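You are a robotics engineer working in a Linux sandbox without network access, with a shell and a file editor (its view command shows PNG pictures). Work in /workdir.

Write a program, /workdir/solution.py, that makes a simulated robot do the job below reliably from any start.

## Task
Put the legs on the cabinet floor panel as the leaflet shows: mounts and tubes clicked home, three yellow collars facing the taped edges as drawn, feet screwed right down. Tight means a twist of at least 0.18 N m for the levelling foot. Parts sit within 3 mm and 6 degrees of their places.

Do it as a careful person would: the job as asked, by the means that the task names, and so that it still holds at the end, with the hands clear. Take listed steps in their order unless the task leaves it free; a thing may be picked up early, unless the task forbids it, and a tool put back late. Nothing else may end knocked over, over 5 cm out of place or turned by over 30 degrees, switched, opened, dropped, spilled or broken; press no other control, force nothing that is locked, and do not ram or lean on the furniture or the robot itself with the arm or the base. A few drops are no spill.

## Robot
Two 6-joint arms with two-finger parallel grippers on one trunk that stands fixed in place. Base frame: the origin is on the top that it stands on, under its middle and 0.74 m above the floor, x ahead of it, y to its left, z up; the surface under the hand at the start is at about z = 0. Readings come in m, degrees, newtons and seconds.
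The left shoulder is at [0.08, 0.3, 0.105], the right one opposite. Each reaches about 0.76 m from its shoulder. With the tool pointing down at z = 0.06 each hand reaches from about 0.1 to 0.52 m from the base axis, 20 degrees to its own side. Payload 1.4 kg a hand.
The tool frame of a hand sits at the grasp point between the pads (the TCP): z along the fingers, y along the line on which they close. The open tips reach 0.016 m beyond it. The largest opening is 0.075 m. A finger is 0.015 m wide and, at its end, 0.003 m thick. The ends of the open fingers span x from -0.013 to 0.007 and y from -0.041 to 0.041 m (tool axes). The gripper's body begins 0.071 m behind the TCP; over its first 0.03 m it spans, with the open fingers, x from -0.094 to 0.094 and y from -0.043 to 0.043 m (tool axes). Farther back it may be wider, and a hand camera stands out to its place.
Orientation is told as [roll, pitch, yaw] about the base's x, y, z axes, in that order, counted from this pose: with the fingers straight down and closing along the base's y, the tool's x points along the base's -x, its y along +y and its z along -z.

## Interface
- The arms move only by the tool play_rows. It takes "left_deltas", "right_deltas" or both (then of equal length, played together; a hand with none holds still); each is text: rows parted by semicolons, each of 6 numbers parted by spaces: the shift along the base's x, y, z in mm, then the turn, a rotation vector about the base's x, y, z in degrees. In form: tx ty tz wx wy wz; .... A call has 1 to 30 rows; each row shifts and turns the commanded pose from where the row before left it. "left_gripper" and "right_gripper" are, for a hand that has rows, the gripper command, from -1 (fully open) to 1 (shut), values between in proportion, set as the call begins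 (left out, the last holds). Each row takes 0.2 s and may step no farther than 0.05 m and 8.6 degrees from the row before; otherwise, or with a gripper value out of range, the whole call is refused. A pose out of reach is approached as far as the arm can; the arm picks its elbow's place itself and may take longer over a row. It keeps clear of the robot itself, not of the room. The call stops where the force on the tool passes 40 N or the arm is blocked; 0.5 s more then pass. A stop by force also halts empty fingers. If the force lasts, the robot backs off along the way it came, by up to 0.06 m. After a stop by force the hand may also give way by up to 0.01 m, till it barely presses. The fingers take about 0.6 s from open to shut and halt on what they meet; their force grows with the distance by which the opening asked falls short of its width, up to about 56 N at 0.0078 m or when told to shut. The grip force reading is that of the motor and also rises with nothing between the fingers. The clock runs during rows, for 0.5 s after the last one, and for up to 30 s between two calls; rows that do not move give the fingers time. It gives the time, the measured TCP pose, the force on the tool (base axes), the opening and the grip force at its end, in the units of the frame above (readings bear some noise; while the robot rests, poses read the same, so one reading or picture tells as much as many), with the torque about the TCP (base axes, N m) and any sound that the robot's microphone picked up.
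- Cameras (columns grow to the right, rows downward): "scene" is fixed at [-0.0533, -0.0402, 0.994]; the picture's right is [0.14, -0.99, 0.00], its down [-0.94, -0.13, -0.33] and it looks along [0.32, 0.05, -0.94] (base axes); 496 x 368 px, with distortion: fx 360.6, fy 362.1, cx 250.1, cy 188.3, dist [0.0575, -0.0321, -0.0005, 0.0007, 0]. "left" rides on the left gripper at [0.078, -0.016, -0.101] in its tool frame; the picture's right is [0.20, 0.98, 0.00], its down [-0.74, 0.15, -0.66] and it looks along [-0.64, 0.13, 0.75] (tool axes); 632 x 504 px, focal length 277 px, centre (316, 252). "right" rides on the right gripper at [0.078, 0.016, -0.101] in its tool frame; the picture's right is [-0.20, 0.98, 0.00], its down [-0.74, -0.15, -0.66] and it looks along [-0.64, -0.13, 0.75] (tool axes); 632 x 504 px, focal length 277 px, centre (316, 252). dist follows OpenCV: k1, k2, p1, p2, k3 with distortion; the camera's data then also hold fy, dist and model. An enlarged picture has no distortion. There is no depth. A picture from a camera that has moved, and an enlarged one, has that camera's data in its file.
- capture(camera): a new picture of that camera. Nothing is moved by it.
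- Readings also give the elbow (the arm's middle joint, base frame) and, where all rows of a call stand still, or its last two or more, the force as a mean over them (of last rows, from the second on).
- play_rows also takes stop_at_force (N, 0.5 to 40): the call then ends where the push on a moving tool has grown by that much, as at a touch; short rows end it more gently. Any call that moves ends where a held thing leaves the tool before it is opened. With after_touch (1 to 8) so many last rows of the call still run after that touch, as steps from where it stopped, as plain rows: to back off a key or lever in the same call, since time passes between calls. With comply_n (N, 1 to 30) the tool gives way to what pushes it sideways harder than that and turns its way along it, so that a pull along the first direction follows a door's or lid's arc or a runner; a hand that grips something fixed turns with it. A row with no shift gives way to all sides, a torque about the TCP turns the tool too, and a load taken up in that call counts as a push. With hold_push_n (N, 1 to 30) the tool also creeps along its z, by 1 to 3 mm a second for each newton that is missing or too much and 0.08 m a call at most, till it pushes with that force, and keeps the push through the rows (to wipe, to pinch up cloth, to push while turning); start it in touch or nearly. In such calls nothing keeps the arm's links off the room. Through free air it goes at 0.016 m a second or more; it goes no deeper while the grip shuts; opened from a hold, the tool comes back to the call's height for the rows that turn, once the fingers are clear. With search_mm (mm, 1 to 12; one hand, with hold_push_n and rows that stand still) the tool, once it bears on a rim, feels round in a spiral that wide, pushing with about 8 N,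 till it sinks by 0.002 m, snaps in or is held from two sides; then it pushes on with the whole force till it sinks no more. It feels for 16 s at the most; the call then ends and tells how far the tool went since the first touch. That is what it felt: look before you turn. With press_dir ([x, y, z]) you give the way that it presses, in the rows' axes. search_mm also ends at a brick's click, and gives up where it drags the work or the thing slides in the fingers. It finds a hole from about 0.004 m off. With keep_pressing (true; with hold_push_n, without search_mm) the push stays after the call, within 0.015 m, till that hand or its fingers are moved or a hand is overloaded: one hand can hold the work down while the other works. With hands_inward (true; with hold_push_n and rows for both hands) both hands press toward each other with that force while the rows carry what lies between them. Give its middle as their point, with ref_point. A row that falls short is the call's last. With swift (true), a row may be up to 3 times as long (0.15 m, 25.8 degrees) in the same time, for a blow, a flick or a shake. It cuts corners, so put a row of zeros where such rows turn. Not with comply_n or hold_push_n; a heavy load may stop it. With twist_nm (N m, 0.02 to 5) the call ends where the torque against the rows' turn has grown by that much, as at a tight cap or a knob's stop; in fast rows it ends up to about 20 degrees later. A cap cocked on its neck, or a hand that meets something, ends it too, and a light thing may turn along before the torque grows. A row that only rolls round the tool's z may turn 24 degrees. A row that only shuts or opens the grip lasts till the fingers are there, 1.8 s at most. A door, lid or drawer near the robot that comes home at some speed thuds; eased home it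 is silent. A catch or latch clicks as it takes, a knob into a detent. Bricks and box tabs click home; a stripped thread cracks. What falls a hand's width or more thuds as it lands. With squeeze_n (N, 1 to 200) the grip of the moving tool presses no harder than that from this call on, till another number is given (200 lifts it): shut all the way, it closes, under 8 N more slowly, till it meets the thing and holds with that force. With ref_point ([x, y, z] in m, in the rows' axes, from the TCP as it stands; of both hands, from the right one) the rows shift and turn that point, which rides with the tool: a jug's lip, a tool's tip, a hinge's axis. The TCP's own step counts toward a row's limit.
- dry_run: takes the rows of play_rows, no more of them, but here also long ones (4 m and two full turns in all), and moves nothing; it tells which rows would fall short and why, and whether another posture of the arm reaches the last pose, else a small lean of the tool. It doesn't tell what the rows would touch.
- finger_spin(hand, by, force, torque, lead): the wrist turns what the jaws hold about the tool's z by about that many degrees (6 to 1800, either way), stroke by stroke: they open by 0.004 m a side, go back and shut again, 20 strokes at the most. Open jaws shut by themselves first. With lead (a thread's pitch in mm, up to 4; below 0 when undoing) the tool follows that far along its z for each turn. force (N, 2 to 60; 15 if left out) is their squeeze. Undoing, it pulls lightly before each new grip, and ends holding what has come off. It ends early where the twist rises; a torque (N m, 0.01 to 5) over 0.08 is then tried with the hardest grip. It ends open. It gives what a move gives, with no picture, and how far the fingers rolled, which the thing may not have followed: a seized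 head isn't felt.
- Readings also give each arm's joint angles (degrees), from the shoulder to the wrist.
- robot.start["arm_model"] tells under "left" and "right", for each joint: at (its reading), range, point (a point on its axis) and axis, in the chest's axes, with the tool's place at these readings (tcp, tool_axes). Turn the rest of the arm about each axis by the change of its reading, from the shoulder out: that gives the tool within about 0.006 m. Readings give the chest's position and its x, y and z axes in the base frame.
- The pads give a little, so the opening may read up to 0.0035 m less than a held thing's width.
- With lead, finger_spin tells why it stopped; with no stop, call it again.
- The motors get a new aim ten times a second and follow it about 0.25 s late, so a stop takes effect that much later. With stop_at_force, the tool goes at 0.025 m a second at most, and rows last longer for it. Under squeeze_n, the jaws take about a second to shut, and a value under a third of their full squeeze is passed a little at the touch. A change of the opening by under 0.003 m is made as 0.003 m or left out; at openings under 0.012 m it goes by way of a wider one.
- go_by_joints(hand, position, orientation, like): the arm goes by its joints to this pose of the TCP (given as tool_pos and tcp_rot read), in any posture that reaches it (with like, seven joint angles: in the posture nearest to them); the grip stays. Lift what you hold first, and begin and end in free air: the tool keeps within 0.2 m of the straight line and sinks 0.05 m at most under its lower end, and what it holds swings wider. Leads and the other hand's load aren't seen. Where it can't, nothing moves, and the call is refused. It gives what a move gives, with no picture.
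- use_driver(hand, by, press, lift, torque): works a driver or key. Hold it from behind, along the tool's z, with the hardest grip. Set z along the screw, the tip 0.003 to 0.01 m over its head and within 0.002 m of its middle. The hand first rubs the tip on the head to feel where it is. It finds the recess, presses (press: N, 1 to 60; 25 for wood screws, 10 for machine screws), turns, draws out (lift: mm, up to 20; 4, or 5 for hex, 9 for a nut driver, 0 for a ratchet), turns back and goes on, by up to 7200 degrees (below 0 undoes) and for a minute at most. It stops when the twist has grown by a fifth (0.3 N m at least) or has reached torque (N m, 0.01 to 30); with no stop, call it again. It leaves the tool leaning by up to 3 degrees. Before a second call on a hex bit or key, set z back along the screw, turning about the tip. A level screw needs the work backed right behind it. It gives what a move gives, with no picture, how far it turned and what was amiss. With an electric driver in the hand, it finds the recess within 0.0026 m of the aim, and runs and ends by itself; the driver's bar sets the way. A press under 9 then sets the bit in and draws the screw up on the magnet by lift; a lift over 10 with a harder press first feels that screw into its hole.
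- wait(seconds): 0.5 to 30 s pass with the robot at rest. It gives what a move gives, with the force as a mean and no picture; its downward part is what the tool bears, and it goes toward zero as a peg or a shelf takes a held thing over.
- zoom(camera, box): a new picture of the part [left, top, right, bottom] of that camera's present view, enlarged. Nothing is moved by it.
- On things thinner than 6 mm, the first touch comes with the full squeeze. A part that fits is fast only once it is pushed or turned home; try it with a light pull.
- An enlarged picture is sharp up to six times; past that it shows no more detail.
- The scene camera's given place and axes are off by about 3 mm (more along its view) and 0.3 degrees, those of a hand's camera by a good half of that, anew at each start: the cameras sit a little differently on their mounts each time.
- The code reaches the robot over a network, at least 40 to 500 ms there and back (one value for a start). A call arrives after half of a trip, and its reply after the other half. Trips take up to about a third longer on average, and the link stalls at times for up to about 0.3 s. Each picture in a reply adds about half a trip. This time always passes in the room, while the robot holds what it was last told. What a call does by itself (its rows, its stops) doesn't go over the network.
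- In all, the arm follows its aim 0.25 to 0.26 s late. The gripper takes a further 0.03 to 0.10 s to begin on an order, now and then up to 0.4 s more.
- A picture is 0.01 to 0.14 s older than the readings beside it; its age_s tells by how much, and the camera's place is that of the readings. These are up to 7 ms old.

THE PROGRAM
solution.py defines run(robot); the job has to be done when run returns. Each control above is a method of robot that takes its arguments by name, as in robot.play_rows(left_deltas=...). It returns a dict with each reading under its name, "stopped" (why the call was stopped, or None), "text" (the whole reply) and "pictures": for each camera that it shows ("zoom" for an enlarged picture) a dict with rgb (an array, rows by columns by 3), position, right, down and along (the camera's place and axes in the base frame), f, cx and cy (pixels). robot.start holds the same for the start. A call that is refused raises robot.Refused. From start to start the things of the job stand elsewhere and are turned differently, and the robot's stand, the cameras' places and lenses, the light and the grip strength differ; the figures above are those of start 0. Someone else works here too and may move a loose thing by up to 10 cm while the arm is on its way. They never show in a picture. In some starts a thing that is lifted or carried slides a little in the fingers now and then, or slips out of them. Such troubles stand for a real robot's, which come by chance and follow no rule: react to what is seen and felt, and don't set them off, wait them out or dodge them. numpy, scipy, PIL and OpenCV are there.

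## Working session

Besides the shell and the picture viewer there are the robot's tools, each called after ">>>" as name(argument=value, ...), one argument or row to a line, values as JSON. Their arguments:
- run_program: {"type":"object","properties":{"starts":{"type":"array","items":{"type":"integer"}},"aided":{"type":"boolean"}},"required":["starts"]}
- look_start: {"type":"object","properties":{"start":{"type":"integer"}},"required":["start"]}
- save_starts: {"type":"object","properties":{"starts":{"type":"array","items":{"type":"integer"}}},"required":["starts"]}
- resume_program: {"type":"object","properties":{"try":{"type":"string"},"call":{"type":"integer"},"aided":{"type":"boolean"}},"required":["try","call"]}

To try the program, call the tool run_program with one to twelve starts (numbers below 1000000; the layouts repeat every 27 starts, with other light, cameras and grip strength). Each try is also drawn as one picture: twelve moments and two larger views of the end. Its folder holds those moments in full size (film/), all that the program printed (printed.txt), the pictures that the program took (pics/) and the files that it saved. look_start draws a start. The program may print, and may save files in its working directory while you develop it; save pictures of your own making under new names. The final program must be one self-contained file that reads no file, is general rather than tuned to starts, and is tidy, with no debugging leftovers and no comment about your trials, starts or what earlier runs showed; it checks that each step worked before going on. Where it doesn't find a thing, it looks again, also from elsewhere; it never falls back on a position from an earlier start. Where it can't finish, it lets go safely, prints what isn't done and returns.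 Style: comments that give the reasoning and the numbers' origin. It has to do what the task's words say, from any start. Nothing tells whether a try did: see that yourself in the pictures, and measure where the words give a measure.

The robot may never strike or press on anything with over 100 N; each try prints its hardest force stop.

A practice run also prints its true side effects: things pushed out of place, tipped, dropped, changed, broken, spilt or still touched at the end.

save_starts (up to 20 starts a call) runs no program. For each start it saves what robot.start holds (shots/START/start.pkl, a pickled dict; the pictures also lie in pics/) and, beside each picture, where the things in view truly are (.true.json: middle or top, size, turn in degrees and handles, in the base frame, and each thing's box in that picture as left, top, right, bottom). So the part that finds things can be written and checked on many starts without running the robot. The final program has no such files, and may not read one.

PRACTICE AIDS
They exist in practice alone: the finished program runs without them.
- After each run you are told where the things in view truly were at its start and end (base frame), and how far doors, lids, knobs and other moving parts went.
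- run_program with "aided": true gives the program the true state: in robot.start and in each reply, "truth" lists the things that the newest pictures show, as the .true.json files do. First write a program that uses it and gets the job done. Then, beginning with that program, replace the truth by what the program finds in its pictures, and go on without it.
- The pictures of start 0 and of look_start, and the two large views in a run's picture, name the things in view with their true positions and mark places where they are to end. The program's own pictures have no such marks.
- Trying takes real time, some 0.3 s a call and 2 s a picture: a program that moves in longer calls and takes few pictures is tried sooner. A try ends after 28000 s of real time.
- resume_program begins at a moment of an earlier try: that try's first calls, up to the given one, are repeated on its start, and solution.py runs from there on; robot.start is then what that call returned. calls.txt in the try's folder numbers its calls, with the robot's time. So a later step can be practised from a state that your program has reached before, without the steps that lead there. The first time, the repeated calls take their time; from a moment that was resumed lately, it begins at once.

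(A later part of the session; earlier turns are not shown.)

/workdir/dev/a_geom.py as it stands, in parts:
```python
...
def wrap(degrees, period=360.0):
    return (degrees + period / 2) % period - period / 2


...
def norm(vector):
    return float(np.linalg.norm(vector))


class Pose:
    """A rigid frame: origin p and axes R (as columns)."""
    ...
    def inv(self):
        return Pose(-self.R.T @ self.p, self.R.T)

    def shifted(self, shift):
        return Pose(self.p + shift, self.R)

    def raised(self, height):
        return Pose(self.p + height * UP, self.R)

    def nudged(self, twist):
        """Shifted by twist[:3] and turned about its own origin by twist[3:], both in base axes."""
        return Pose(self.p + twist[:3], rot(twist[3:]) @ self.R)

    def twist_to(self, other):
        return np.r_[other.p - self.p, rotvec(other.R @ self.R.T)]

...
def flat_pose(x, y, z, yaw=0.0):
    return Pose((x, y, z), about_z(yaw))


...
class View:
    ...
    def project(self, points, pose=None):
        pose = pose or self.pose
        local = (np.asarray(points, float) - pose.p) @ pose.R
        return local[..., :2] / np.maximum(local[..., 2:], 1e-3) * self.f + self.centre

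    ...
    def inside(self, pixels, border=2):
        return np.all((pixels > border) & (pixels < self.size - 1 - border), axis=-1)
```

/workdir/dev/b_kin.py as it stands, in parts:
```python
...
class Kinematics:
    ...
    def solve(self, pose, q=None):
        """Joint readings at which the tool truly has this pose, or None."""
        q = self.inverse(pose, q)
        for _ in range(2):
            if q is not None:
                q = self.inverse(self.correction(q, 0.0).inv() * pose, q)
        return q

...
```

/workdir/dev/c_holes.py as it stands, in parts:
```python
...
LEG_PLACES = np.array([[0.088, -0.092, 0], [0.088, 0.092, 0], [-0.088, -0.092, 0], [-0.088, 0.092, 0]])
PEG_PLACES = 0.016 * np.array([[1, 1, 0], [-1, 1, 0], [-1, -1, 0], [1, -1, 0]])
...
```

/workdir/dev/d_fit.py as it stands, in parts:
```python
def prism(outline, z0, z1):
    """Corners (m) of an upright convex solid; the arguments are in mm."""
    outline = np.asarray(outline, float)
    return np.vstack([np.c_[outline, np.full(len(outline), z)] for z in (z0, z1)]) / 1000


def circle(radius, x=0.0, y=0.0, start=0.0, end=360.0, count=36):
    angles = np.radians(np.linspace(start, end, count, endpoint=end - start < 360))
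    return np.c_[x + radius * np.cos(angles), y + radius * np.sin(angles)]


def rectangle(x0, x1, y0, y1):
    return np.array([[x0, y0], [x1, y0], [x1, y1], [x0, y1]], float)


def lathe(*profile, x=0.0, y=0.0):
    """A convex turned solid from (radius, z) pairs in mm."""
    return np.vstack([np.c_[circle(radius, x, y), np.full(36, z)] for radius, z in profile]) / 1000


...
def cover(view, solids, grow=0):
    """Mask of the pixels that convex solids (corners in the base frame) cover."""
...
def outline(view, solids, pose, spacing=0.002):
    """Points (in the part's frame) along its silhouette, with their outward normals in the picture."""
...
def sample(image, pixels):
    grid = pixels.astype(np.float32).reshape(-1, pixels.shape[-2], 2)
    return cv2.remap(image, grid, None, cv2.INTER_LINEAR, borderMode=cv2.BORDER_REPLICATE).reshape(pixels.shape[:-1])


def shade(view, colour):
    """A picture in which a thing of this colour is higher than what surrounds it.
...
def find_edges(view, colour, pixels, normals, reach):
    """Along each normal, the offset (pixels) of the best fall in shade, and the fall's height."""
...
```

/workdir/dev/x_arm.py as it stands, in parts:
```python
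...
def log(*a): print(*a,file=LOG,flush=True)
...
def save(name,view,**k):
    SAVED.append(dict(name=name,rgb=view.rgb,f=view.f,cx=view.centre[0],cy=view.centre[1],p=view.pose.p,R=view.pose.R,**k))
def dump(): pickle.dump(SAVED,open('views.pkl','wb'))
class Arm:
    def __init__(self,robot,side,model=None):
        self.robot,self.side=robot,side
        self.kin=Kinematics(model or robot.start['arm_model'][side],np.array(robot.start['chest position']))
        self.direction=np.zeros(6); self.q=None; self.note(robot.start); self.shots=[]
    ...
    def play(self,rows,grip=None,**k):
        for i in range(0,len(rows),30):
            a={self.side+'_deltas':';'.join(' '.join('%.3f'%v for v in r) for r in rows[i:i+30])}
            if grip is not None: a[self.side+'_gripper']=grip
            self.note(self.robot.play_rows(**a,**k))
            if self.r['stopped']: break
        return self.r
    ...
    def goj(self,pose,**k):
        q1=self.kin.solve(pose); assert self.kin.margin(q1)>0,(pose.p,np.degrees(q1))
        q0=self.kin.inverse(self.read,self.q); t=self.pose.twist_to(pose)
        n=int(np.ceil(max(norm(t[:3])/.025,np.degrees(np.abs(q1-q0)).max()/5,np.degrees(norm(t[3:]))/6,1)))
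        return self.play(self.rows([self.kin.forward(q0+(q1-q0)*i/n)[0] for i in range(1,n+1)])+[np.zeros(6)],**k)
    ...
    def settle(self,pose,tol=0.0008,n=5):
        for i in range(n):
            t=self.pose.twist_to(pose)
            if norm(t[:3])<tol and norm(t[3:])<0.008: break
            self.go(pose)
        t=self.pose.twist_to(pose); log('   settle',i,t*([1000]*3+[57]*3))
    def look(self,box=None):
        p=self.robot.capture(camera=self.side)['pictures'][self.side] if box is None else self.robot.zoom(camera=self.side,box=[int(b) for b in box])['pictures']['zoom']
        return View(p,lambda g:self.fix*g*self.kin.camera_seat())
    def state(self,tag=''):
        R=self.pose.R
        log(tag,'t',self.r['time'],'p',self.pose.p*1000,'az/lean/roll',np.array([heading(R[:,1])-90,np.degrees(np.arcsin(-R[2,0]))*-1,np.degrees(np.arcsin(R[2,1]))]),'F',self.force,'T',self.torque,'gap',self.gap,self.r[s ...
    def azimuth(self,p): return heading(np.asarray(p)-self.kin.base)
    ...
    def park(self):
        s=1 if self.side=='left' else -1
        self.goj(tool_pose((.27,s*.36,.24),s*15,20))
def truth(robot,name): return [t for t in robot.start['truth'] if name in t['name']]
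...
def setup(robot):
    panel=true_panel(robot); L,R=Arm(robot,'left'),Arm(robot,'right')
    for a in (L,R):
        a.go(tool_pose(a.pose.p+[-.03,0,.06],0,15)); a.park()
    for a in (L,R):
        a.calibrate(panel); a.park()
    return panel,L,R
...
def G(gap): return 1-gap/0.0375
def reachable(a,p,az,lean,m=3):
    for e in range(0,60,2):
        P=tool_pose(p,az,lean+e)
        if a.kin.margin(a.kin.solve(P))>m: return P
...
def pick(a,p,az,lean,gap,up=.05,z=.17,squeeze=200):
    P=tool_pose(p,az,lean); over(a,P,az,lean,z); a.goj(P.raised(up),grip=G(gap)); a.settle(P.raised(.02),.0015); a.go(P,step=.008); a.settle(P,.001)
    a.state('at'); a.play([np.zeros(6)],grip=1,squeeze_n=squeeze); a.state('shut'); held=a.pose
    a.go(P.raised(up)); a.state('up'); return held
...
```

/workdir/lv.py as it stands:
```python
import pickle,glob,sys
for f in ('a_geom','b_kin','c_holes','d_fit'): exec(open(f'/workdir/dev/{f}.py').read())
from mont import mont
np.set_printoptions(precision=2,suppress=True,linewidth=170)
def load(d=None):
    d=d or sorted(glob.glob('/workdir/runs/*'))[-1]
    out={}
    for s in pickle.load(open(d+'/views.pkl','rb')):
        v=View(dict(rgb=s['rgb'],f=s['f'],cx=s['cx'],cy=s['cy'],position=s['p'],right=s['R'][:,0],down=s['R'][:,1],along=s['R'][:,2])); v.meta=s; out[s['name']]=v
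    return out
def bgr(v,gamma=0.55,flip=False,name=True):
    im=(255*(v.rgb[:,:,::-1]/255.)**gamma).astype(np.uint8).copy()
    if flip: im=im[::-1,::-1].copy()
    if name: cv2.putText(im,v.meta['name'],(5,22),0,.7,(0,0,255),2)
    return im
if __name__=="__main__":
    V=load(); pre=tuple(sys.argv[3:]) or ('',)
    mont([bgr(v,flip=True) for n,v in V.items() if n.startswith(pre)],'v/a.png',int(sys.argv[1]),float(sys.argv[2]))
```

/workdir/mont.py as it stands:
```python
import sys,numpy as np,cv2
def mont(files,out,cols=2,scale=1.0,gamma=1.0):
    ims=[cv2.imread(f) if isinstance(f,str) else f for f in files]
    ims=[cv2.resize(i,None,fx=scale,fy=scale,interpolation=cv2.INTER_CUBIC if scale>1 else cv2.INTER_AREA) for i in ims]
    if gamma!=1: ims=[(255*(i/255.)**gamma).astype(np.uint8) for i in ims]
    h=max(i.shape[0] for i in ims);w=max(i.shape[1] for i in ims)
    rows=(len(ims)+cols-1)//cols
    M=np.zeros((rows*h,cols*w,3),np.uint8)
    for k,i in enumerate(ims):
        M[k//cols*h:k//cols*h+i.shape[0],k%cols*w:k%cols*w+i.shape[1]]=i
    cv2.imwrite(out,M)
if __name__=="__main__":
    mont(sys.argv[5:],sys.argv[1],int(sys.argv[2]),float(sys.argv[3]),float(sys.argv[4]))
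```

View /workdir/v/a.png

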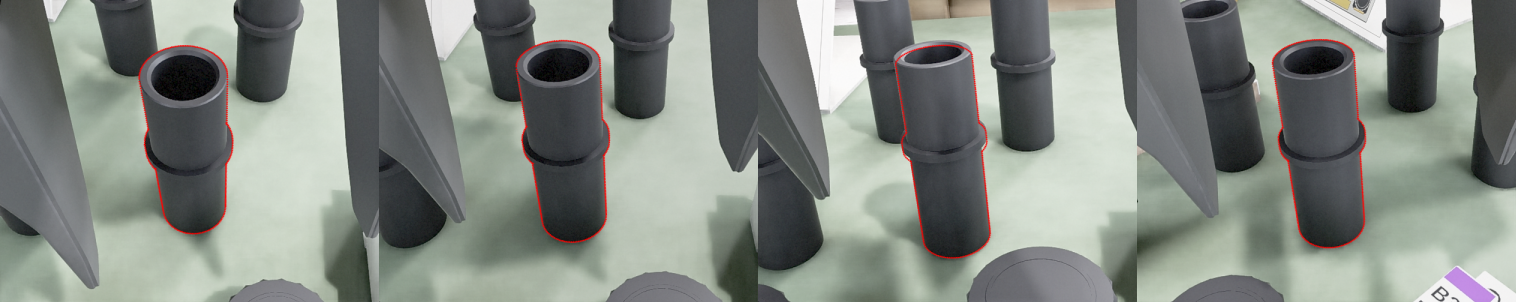

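```bash
cd /workdir; cat >> dev/d_fit.py <<'EOF'


def edge_support(view, colour, pixels, normals, width):
    """0 to 1 at each pixel: how clearly the shade falls across it along the normal."""
    image = shade(view, colour)
    fall = sample(image, pixels - width * normals) - sample(image, pixels + width * normals)
    return np.clip(fall / 0.35, -0.3, 1.0)


def visible_outline(view, solids, pose, hidden):
    points, normals = outline(view, solids, pose)
    pixels = view.project(pose(points))
    good = view.inside(pixels, 4) & (sample(hidden, pixels[None])[0] == 0)
    return points[good], normals[good]


def fit_outline(views, solids, pose, colour, freedom, blockers, sweep=()):
    """Refine a thing's pose so that its silhouette lies on the pictures' edges.

    freedom: rows of twists (about the thing's origin), each one standard deviation long.
    blockers: for each view the solids that hide the thing or merge with it.
    sweep: rows of freedom to be searched first, over three deviations either way.
    Returns the pose and the share of the visible silhouette that lies on an edge."""
    start, x = pose, np.zeros(len(freedom))
    scales = [view.f / max(norm(pose.p - view.pose.p), 0.05) for view in views]    # pixels a metre
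    masks = [cover(view, solids_, int(0.001 * scale) + 1) for view, solids_, scale in zip(views, blockers, scales)]
    if sweep:
        outlines = [visible_outline(view, solids, pose, mask) for view, mask in zip(views, masks)]
        span, width = 3.0, 0.0025
        for _ in range(3):
            trials = np.tile(x, (9 ** len(sweep), 1))
            trials[:, list(sweep)] += list(itertools.product(np.linspace(-span, span, 9), repeat=len(sweep)))
            twists = trials @ freedom
            turns = Rotation.from_rotvec(twists[:, 3:]).as_matrix() @ start.R
            score = -0.1 * (trials ** 2).sum(1)
            for view, scale, (points, normals) in zip(views, scales, outlines):
                if len(points):
                    moved = points @ turns.transpose(0, 2, 1) + (start.p + twists[:, :3])[:, None]
                    score += edge_support(view, colour, view.project(moved), normals, max(1.2, width * scale)).sum(1)
            x, span, width = trials[score.argmax()], span / 3, width / 2
    share = 0.0
    for reach in (0.003, 0.0015, 0.001, 0.001):
        pose, rows, misses, strong = start.nudged(x @ freedom), [], [], []
        for view, scale, mask in zip(views, scales, masks):
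            points, normals = visible_outline(view, solids, pose, mask)
            if len(points):
                pixels = view.project(pose(points))
                offsets, heights = find_edges(view, colour, pixels, normals, max(2, round(reach * scale)))
                noise = 0.2 + 0.00012 * scale    # pixels: the picture's grain and the model's roughness
                moves = [view.project(pose.nudged(0.01 * twist)(points)) - pixels for twist in freedom]
                rows.append((np.array(moves) * normals).sum(2).T / 0.01 / noise)
                misses.append(offsets / noise)
                strong.append(np.clip(heights / 0.3, 0, 1) * (heights > 0.08))
        if not rows or sum(map(len, rows)) < 12:
            return start, 0.0
        rows, misses, strong = np.vstack(rows), np.concatenate(misses), np.concatenate(strong)
        step = np.zeros(len(x))
        for tolerance in (6.0, 4.0, 2.5, 2.0, 2.0):
            weights = 0.3 * strong / (1 + ((misses - rows @ step) / tolerance) ** 2) ** 2
            step = np.linalg.solve(rows.T * weights @ rows + np.eye(len(x)), rows.T * weights @ misses - x)
        x = x + step
        share = float(np.mean(strong * (np.abs(misses - rows @ step) < 2.5)))
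    return start.nudged(x @ freedom), share


def freedom_about(pose, frame, shifts, turns):
    """Twists of a thing that may shift (mm) along and turn (degrees) about a frame's axes."""
    rows = [np.r_[axis * size / 1000, 0, 0, 0] for axis, size in zip(frame.R.T, shifts)]
    for axis, size in zip(frame.R.T, turns):
        turn = axis * np.radians(size)
        rows.append(np.r_[np.cross(turn, pose.p - frame.p), turn])
    return np.array(rows)
EOF
cat > dev/e_parts.py <<'EOF'


# Each part's origin is on its axis, in the face that it stands on; sizes in mm, measured in
# close pictures. A collar's plate looks along its -x.
def rounded_square(half, radius):
    inner = half - radius
    return np.vstack([circle(radius, inner * np.sign(np.cos(np.radians(a + 45))),
                             inner * np.sign(np.sin(np.radians(a + 45))), a, a + 90, 6) for a in (0, 90, 180, 270)])


SHAPES = {
    "mount": [np.vstack([prism(rounded_square(29, 7), 9.4, 12.5), prism(rounded_square(28.5, 7), 9, 13)]),
              lathe((22.5, 13), (22.5, 34.4), (21.9, 35))]
    + [lathe((2.8, 0), (3.8, 1.5), (3.8, 9), x=1000 * x, y=1000 * y) for x, y, _ in PEG_PLACES],
    "tube": [lathe((17, 0), (18, 1), (18, 103.4), (17.4, 104)), lathe((20.5, 57), (21, 57.5), (21, 61.5), (20.5, 62))],
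    "collar": [prism(np.vstack([circle(22.3, 0, 0, a, a + 23.7, 4), circle(18.6, 0, 0, a, a + 23.7, 2)]), 0, 14.7)
               for a in 37.8 + 23.7 * np.arange(12)]
    + [prism(rectangle(-31.1, -27.5, -20, 20), 0, 24), prism(rectangle(-27.5, -21.3, -4, 4), 0, 14.7)],
    "foot": [lathe((25.7, 27), (26.7, 28), (26.7, 38.8), (25.7, 41)), lathe((11.3, 0), (13, 2), (13, 27))],
}
COLOURS = {"mount": "black", "tube": "black", "collar": "yellow", "foot": "black"}
PANEL_SHAPE = [prism(rectangle(-133, 133, -132, 132), -18, 0)]


def hand_solids(gap):
    """Fingers and body in the tool's frame, measured from the other hand's camera."""
    # Cuts through a finger at z: its span in x and its thickness (mm).
    cuts = [(16, -6, 6, 3), (-30, -42, 9, 12), (-56, -90, 10, 30), (-72, -90, 10, 30)]
    solids = [prism(rectangle(-92, 10, -43, 43), -101, -71)]
    for side in (1, -1):
        rings = [prism(rectangle(x0, x1, side * 500 * gap, side * (500 * gap + thick)), z, z)[:4] for z, x0, x1, thick in cuts]
        solids += [np.vstack(pair) for pair in zip(rings, rings[1:])]
    return solids
EOF
cat > bx.sh <<'EOF'
cat dev/a_geom.py dev/b_kin.py dev/c_holes.py dev/d_fit.py dev/e_parts.py dev/x_arm.py "$@" > solution.py
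EOF
sed -i "s/'d_fit')/'d_fit','e_parts')/" lv.py
cat >> dev/x_arm.py <<'EOF'
def draw(view,solids,P,col=(255,0,0)):
    pts,n=outline(view,solids,P,.002)
    for u in view.project(P(pts)): cv2.circle(view.rgb,(int(u[0]*8),int(u[1]*8)),8,col,-1,cv2.LINE_AA,3)
def in_hand(a,kind,rel,name):
    v=a.look([160,70,475,322]); P0=a.pose*rel
    fr=freedom_about(P0,a.pose,(2,.8,2),(.7,3,.1)); fr[5]=np.r_[0,0,0,P0.R[:,2]*np.radians(3)]
    P,sh=fit_outline([v],SHAPES[kind],P0,COLOURS[kind],fr,[[a.pose(s) for s in hand_solids(a.gap+.001)]],sweep=(0,2,4))
    t=P0.twist_to(P); log('   in hand',kind,round(sh,2),t[:3]@a.pose.R*1000,np.degrees(t[3:]@a.pose.R))
    v.rgb=v.rgb.copy(); draw(v,SHAPES[kind],P); save(name,v,tool=(a.pose.p,a.pose.R),part=(P.p,P.R),gap=a.gap)
    return a.pose.inv()*P
def unload(a):
    for i in range(12):
        f=a.force[2]
        if f<3: break
        a.play([[0,0,min(20,max(2,f*.7)),0,0,0]])
    a.state('unloaded')
EOF
cat > dev/e3.py <<'EOF'
Z=np.zeros(6)
def put(a,kind,T,az,lean,gz,gap,target,az2,above,travel,tag,panel,off=(0,0,0),yaw0=0,fwd=0):
    c=np.array(T['centre']); part=flat_pose(c[0],c[1],0,yaw0)*Pose((fwd,0,0))
    held=pick(a,part.p+[0,0,gz],az,lean,gap,up=.13 if kind=='tube' else .05,z=.19 if kind!='mount' else .15); rel=held.inv()*part
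    goal=flat_pose(*target,yaw0+az2-az)
    mid=flat_pose(*(panel.p*.6+.4*goal.p)[:2],max(goal.p[2]+above+.025,.13 if kind=='tube' else 0),goal.yaw); P=mid*rel.inv()
    a.goj(reachable(a,a.pose.p*[1,1,0]+[0,0,max(P.p[2],.19 if kind!='mount' else .1)],az,lean)); a.goj(reachable(a,P.p*[1,1,0]+[0,0,max(P.p[2],.19 if kind!='mount' else .1)],az2,lean))
    rel=in_hand(a,kind,rel,'hand'+tag)
    P=goal.shifted(off)*rel.inv()
    a.goj(reachable(a,P.raised(above+.02).p,az2,lean)); a.settle(P.raised(above+.002),.0006); a.state('ready'); save('ready'+tag,a.look([160,70,475,322]))
    z=lambda:round(1000*((a.pose*rel).p[2]-goal.p[2]),1)
    n=int(travel/3)
    a.play([[0,0,-3,0,0,0]]*n+[Z]); a.state(f'down {z()}')
    return rel,z
def finish(a,gap,z,tag,push=30):
    for f in range(15,push+1,5):
        a.play([Z]*10,hold_push_n=f,press_dir=[0,0,-1]); a.state(f'push{f} {z()}')
        if 'heard' in a.r: break
    unload(a); log('z',z()); a.play([Z],grip=G(gap)); a.play([[0,0,10,0,0,0]]*4); save('after'+tag,a.look())
def run(robot):
  try:
    panel,L,R=setup(robot)
    for k,leg,lean,off in ((2,0,16,(.002,.001,0)),(0,2,4,(0,0,0))):
        T=truth(robot,'mount')[k]; az=wrap(T['yaw'],90)
        rel,z=put(L,'mount',T,az-20,lean,.035,.062,panel(LEG_PLACES[leg])-[0,0,.009],panel.yaw-20,.009,15,f'm{leg}',panel,off,az)
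        if z()>4:
            L.play([Z]*3,hold_push_n=10,press_dir=[0,0,-1],search_mm=4); L.state(f'search {z()}')
        finish(L,.062,z,f'm{leg}')
    L.park()
    for k,leg,lean in ((1,0,24),(0,2,24)):
        T=truth(robot,'tube')[k]; t=panel(LEG_PLACES[leg])+[0,0,.004]
        rel,z=put(R,'tube',T,R.azimuth(T['centre']),lean,.092,.054,t,R.azimuth(t),.022,30,f't{leg}',panel)
        if z()>12:
            R.play([Z]*3,hold_push_n=10,press_dir=[0,0,-1],search_mm=4); R.state(f'search {z()}')
        finish(R,.054,z,f't{leg}')
    R.park(); log('MARK')
    pickle.dump(dict(model=robot.start['arm_model'],L=L.kin.errors,R=R.kin.errors,truth=robot.start['truth']),open('state.pkl','wb'))
  finally: dump()
EOF
sh bx.sh dev/e3.py
```

```text
(no output)
```

>>> run_program(
  starts=[0],
  aided=true,
)

```text
start 0: the program ran to its end; ended at 306 s after 179 calls; force stops 1, the hardest at 40 N; side effects: none; picture: runs/007_start0/film.png
truly, at the start (base frame, m): cabinet floor panel middle [0.29, 0.059, 0.009], turned -91.0 degrees; plinth collar middle [0.395, 0.244, 0.012], turned -62.0 degrees; plinth collar middle [0.449, 0.342, 0.012], turned -95.0 degrees; plinth collar middle [0.487, 0.123, 0.012], turned -31.0 degrees; leg mount middle [0.197, 0.241, 0.018], turned -85.0 degrees; leg tube middle [0.374, -0.122, 0.052], turned -87.0 degrees; levelling foot middle [0.104, -0.063, 0.021], turned -75.0 degrees; leg mount middle [0.163, 0.356, 0.018], turned -104.0 degrees; leg tube middle [0.382, -0.211, 0.052], turned -77.0 degrees; levelling foot middle [0.182, -0.191, 0.021], turned -87.0 degrees; leg mount middle [0.292, 0.246, 0.018], turned -81.0 degrees; leg tube middle [0.502, -0.155, 0.052], turned -104.0 degrees; levelling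 foot middle [0.278, -0.144, 0.021], turned -61.0 degrees; leg mount middle [0.286, 0.344, 0.018], turned -104.0 degrees; leg tube middle [0.485, -0.247, 0.052], turned -69.0 degrees; levelling foot middle [0.297, -0.257, 0.021], turned -83.0 degrees
truly, at the end (base frame, m): cabinet floor panel middle [0.29, 0.058, 0.009], turned -91.0 degrees; plinth collar middle [0.395, 0.244, 0.012], turned -62.0 degrees; plinth collar middle [0.449, 0.342, 0.012], turned -95.0 degrees; plinth collar middle [0.487, 0.123, 0.012], turned -31.0 degrees; leg mount middle [0.185, -0.132, 0.018], turned -77.0 degrees; leg tube middle [0.2, -0.045, 0.038], turned -29.0 degrees; levelling foot middle [0.104, -0.063, 0.021], turned -75.0 degrees; leg mount middle [0.163, 0.356, 0.018], turned -104.0 degrees; leg tube middle [0.388, -0.032, 0.039], turned -62.0 degrees; levelling foot middle [0.182, -0.191, 0.021], turned -87.0 degrees; leg mount middle [0.372, -0.132, 0.018], turned -85.0 degrees; leg tube middle [0.502, -0.155, 0.052], turned -104.0 degrees; levelling foot middle [0.278, -0.144, 0.021], turned -61.0 degrees; leg mount middle [0.286, 0.344, 0.018], turned -104.0 degrees; leg tube middle [0.485, -0.247, 0.052], turned -69.0 degrees; levelling foot middle [0.297, -0.257, 0.021], turned -83.0 degrees
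```

```bash
cd /workdir; D=$(ls -d runs/* | tail -1); grep -v -e ^at -e ^up $D/log.txt | cut -c1-230; python3 lv.py 4 0.65
```

```text
cal left [0.38 0.57 0.21 0.38 0.51 0.22] [-0.11  1.01  0.61]
cal right [0.56 0.31 0.34 0.52 0.28 0.37 0.4 ] [ 0.3   0.9  -0.03]
   settle 1 [-0.88 -0.31 -0.4  -0.06 -0.   -0.09]
   settle 3 [-0.26 -0.47  0.56 -0.18  0.01  0.12]
shut t 76.2 p [292.13 246.18  34.54] az/lean/roll [-11.   -15.97   0.05] F [-0.3  1.3 -0.7] T [-0.03  0.    0.  ] gap 0.0439 56.5
   in hand mount 0.88 [ 0.45 -2.34  0.85] [ 0.41  2.02 -0.9 ]
   settle 4 [-0.38 -0.    0.3  -0.09  0.02  0.03]
ready t 88.7 p [378.67 -31.18  55.2 ] az/lean/roll [-21.77 -17.98   0.79] F [-0.2  0.8  0. ] T [0.04 0.04 0.  ] gap 0.0439 55.4
down 7.9 t 90.6 p [377.62 -30.77  52.34] az/lean/roll [-21.81 -18.38   0.67] F [ 1.3 -1.6  5.2] T [0.18 0.18 0.01] gap 0.0439 55.6
   ! the left tool went since the first touch : [-0.0001, -0.0004, -0.0001]
search 6.7 t 107.6 p [377.27 -31.71  51.22] az/lean/roll [-21.82 -18.79   0.77] F [ 1.7 -1.6 11.3] T [0.27 0.26 0.  ] gap 0.0439 55.4
push15 6.3 t 110.1 p [377.21 -31.32  50.73] az/lean/roll [-21.76 -19.28   0.56] F [-0.8  1.4 14.7] T [ 0.37  0.34 -0.01] gap 0.0439 55.8
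push20 5.3 t 112.7 p [378.   -31.72  49.72] az/lean/roll [-21.86 -19.97   0.41] F [-3.1  4.6 18. ] T [-0.01  0.32 -0.08] gap 0.0439 55.5
push25 4.5 t 115.3 p [378.09 -31.93  48.92] az/lean/roll [-22.02 -20.36   0.2 ] F [-2.8  4.1 23.8] T [ 0.02  0.46 -0.07] gap 0.0439 56.5
push30 1.5 t 117.9 p [378.42 -31.34  45.92] az/lean/roll [-22.05 -20.75   0.17] F [-4.7  6.  28.3] T [0.15 0.18 0.  ] gap 0.0439 55.6
unloaded t 123.4 p [385.28 -38.06  50.84] az/lean/roll [-21.77 -20.75   0.25] F [-4.2  4.3  2.4] T [-0.06 -0.13 -0.02] gap 0.0439 55.5
z 6.4
   settle 2 [ 0.28  0.33  1.28 -0.16  0.09  0.26]
   ! left hand out of reach, approached as far as the arm can : row 2 (row 2: the arm would meet the robot's body; short by 0.006 m and 0.0 degrees)
   ! left hand out of reach, approached as far as the arm can : row 1 (row 1: the arm would meet the robot's body; short by 0.008 m and 0.0 degrees)
   ! left hand out of reach, approached as far as the arm can : row 1 (row 1: the arm would meet the robot's body; short by 0.007 m and 0.0 degrees)
   ! left hand out of reach, approached as far as the arm can : row 1 (row 1: the arm would meet the robot's body; short by 0.008 m and 0.0 degrees)
   ! left hand out of reach, approached as far as the arm can : row 1 (row 1: the arm would meet the robot's body; short by 0.009 m and 0.0 degrees)
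   ! left hand out of reach, approached as far as the arm can : row 1 (row 1: the arm would meet the robot's body; short by 0.008 m and 0.0 degrees)
   settle 4 [  0.47   0.83 -16.42   0.22  -0.04   0.29]
shut t 139.5 p [197.96 241.84  51.51] az/lean/roll [-15.38  -4.21  -0.03] F [ 2.3 -0.6  1.6] T [ 0.01 -0.01  0.04] gap 0.0041 56.3
   in hand mount 0.24 [ 5.31 -1.78  1.49] [0.63 3.11 0.73]
   settle 4 [ 0.12 -0.08 -1.    0.02  0.09 -0.05]
ready t 151.6 p [203.88 -30.24  74.65] az/lean/roll [-20.53  -7.41   0.53] F [-0.5  0.3 -1.3] T [ 0.03 -0.01 -0.03] gap 0.0041 55.9
down 6.4 t 153.5 p [203.67 -31.25  69.11] az/lean/roll [-20.7   -7.89   0.1 ] F [ 1.9 -0.9  4. ] T [0.04 0.04 0.03] gap 0.0041 56.3
   ! the left tool went since the first touch : [-0.0007, 0.0001, -0.0005]
search 3.0 t 170.7 p [202.51 -30.78  65.62] az/lean/roll [-21.23  -9.16  -1.85] F [ 0.8  0.8 10.1] T [0.07 0.17 0.02] gap 0.0041 55.7
push15 2.5 t 173.3 p [202.06 -30.65  65.03] az/lean/roll [-21.11  -8.83  -2.43] F [ 1.5  0.1 14. ] T [ 0.12  0.27 -0.04] gap 0.0041 56.1
push20 2.2 t 175.9 p [202.15 -30.35  64.65] az/lean/roll [-20.98  -8.9   -3.04] F [ 2.5  1.6 18.3] T [ 0.14  0.42 -0.06] gap 0.0041 56.6
push25 1.4 t 178.5 p [201.87 -30.24  63.86] az/lean/roll [-21.12  -9.38  -3.64] F [ 3.   2.2 24.5] T [ 0.21  0.54 -0.09] gap 0.0041 56.0
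push30 -4.4 t 181.1 p [201.34 -28.36  58.04] az/lean/roll [-21.14  -9.    -3.34] F [ 0.5  3.4 28.6] T [ 0.24  0.08 -0.05] gap 0.0041 55.7
unloaded t 186.6 p [204.11 -31.55  65.4 ] az/lean/roll [-20.59  -8.61  -1.61] F [0.1 1.7 2.5] T [-0.01  0.01  0.01] gap 0.0041 55.9
z 2.8
   settle 2 [ 0.07  0.01  1.15  0.07 -0.37 -0.09]
   settle 2 [ 0.41 -0.32  0.69  0.07  0.04 -0.06]
shut t 205.5 p [ 381.56 -210.77   91.3 ] az/lean/roll [ 15.47 -24.02  -0.13] F [ 0.1 -0.1  0.4] T [-0.02  0.01  0.  ] gap 0.0337 55.7
   in hand tube 0.97 [ 1.2  -0.41 -0.71] [ 0.12 -0.37  1.37]
   settle 4 [ 0.06  0.1  -5.88 -0.65  0.56 -0.05]
ready t 219.1 p [376.58 -32.46 143.01] az/lean/roll [ 41.37 -24.49  -0.45] F [-1.8 -0.7  9.9] T [-0.17  0.29 -0.03] gap 0.0337 55.7
down 28.9 t 222.0 p [376.8  -30.94 141.96] az/lean/roll [ 41.24 -27.28  -0.39] F [-4.  -2.9 21.5] T [-0.29  0.47 -0.03] gap 0.0337 55.6
   ! the right tool went since the first touch : [0.0002, 0.0002, 0.0001]
search 29.7 t 238.8 p [377.12 -31.44 142.72] az/lean/roll [ 40.66 -27.76  -0.94] F [-0.7  0.8 11.9] T [ 0.    0.26 -0.06] gap 0.0337 55.9
push15 29.5 t 241.3 p [376.5  -31.24 142.45] az/lean/roll [ 40.76 -28.06  -0.94] F [-0.4 -0.2 16.2] T [-0.11  0.37 -0.01] gap 0.0337 55.5
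push20 29.2 t 243.9 p [375.95 -31.54 142.04] az/lean/roll [ 40.74 -28.95  -0.99] F [-1.4 -1.1 19.4] T [-0.2   0.51  0.02] gap 0.0337 55.2
push25 27.3 t 246.5 p [378.03 -29.64 139.95] az/lean/roll [ 40.66 -30.74  -0.95] F [-4.  -4.7 22.8] T [-0.27  0.54 -0.01] gap 0.0333 55.1
push30 -14.3 t 249.1 p [400.76  -4.51  97.18] az/lean/roll [ 41.24 -35.62   0.27] F [ 1.1  1.9 15.9] T [-0.24  0.49  0.02] gap 0.0333 54.3
unloaded t 253.8 p [378.57 -25.23  93.25] az/lean/roll [ 41.11 -27.45  -0.11] F [-2.9 -1.2  1.7] T [ 0.02  0.02 -0.04] gap 0.0333 53.8
z -19.8
   settle 4 [ 0.09  0.51 -0.01 -0.11 -0.09 -0.  ]
   settle 4 [-0.37  0.54 -0.26  0.    0.06  0.08]
shut t 272.8 p [ 374.34 -122.97   93.69] az/lean/roll [ 29.61 -23.95  -0.02] F [ 0.  -0.3  0.3] T [ 0.04 -0.05  0.01] gap 0.0337 56.0
   in hand tube 0.3 [ 4.56 -2.27 -8.03] [1.25 3.04 0.49]
   settle 4 [ 1.7   6.84  6.84  1.77 -0.9   0.1 ]
ready t 286.6 p [199.97 -36.09 127.63] az/lean/roll [ 63.3  -25.     0.91] F [-0.1  0.5 -3.2] T [ 0.02  0.   -0.02] gap 0.0337 55.0
down 1.5 t 289.5 p [201.39 -33.56 111.91] az/lean/roll [ 63.34 -26.3    0.81] F [1.2 1.9 7.8] T [-0.3   0.15  0.01] gap 0.0337 54.4
push15 0.2 t 292.1 p [204.63 -27.58 110.68] az/lean/roll [ 63.41 -29.77   0.62] F [-1.7 -0.9 13.2] T [-0.34  0.08 -0.05] gap 0.0333 53.2
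push20 -0.2 t 294.7 p [210.6  -17.27 109.97] az/lean/roll [ 63.55 -33.24   0.58] F [-3.9 -2.9 21.2] T [-0.44  0.28 -0.05] gap 0.0333 52.1
push25 -5.4 t 297.3 p [231.08  20.09 102.14] az/lean/roll [ 63.68 -43.58   0.31] F [-0.3  0.6 14.7] T [-0.38  0.25 -0.04] gap 0.033 50.5
   ! stopped : stopped in row 6 (right hand): the force on the tool passed its limit at 40 N (the readings are from after the stop); the commanded pose is now the measured one
   ! stops so far : 1, the hardest at 40 N
   ! stopped in row 6 (right hand) : the force on the tool passed its limit at 40 N (the readings are from after the stop); the commanded pose is now the measured one
push30 -71.5 t 299.0 p [219.37   0.79  38.26] az/lean/roll [ 63.87 -36.05   1.22] F [-1.5  0.  -0.8] T [ 0.09  0.01 -0.03] gap 0.0326 49.5
unloaded t 299.0 p [219.37   0.79  38.26] az/lean/roll [ 63.87 -36.05   1.22] F [-1.5  0.  -0.8] T [ 0.09  0.01 -0.03] gap 0.0326 49.5
z -71.5
   ! stops so far : 1, the hardest at 40 N
   ! stops so far : 1, the hardest at 40 N
   ! stops so far : 1, the hardest at 40 N
MARK
```

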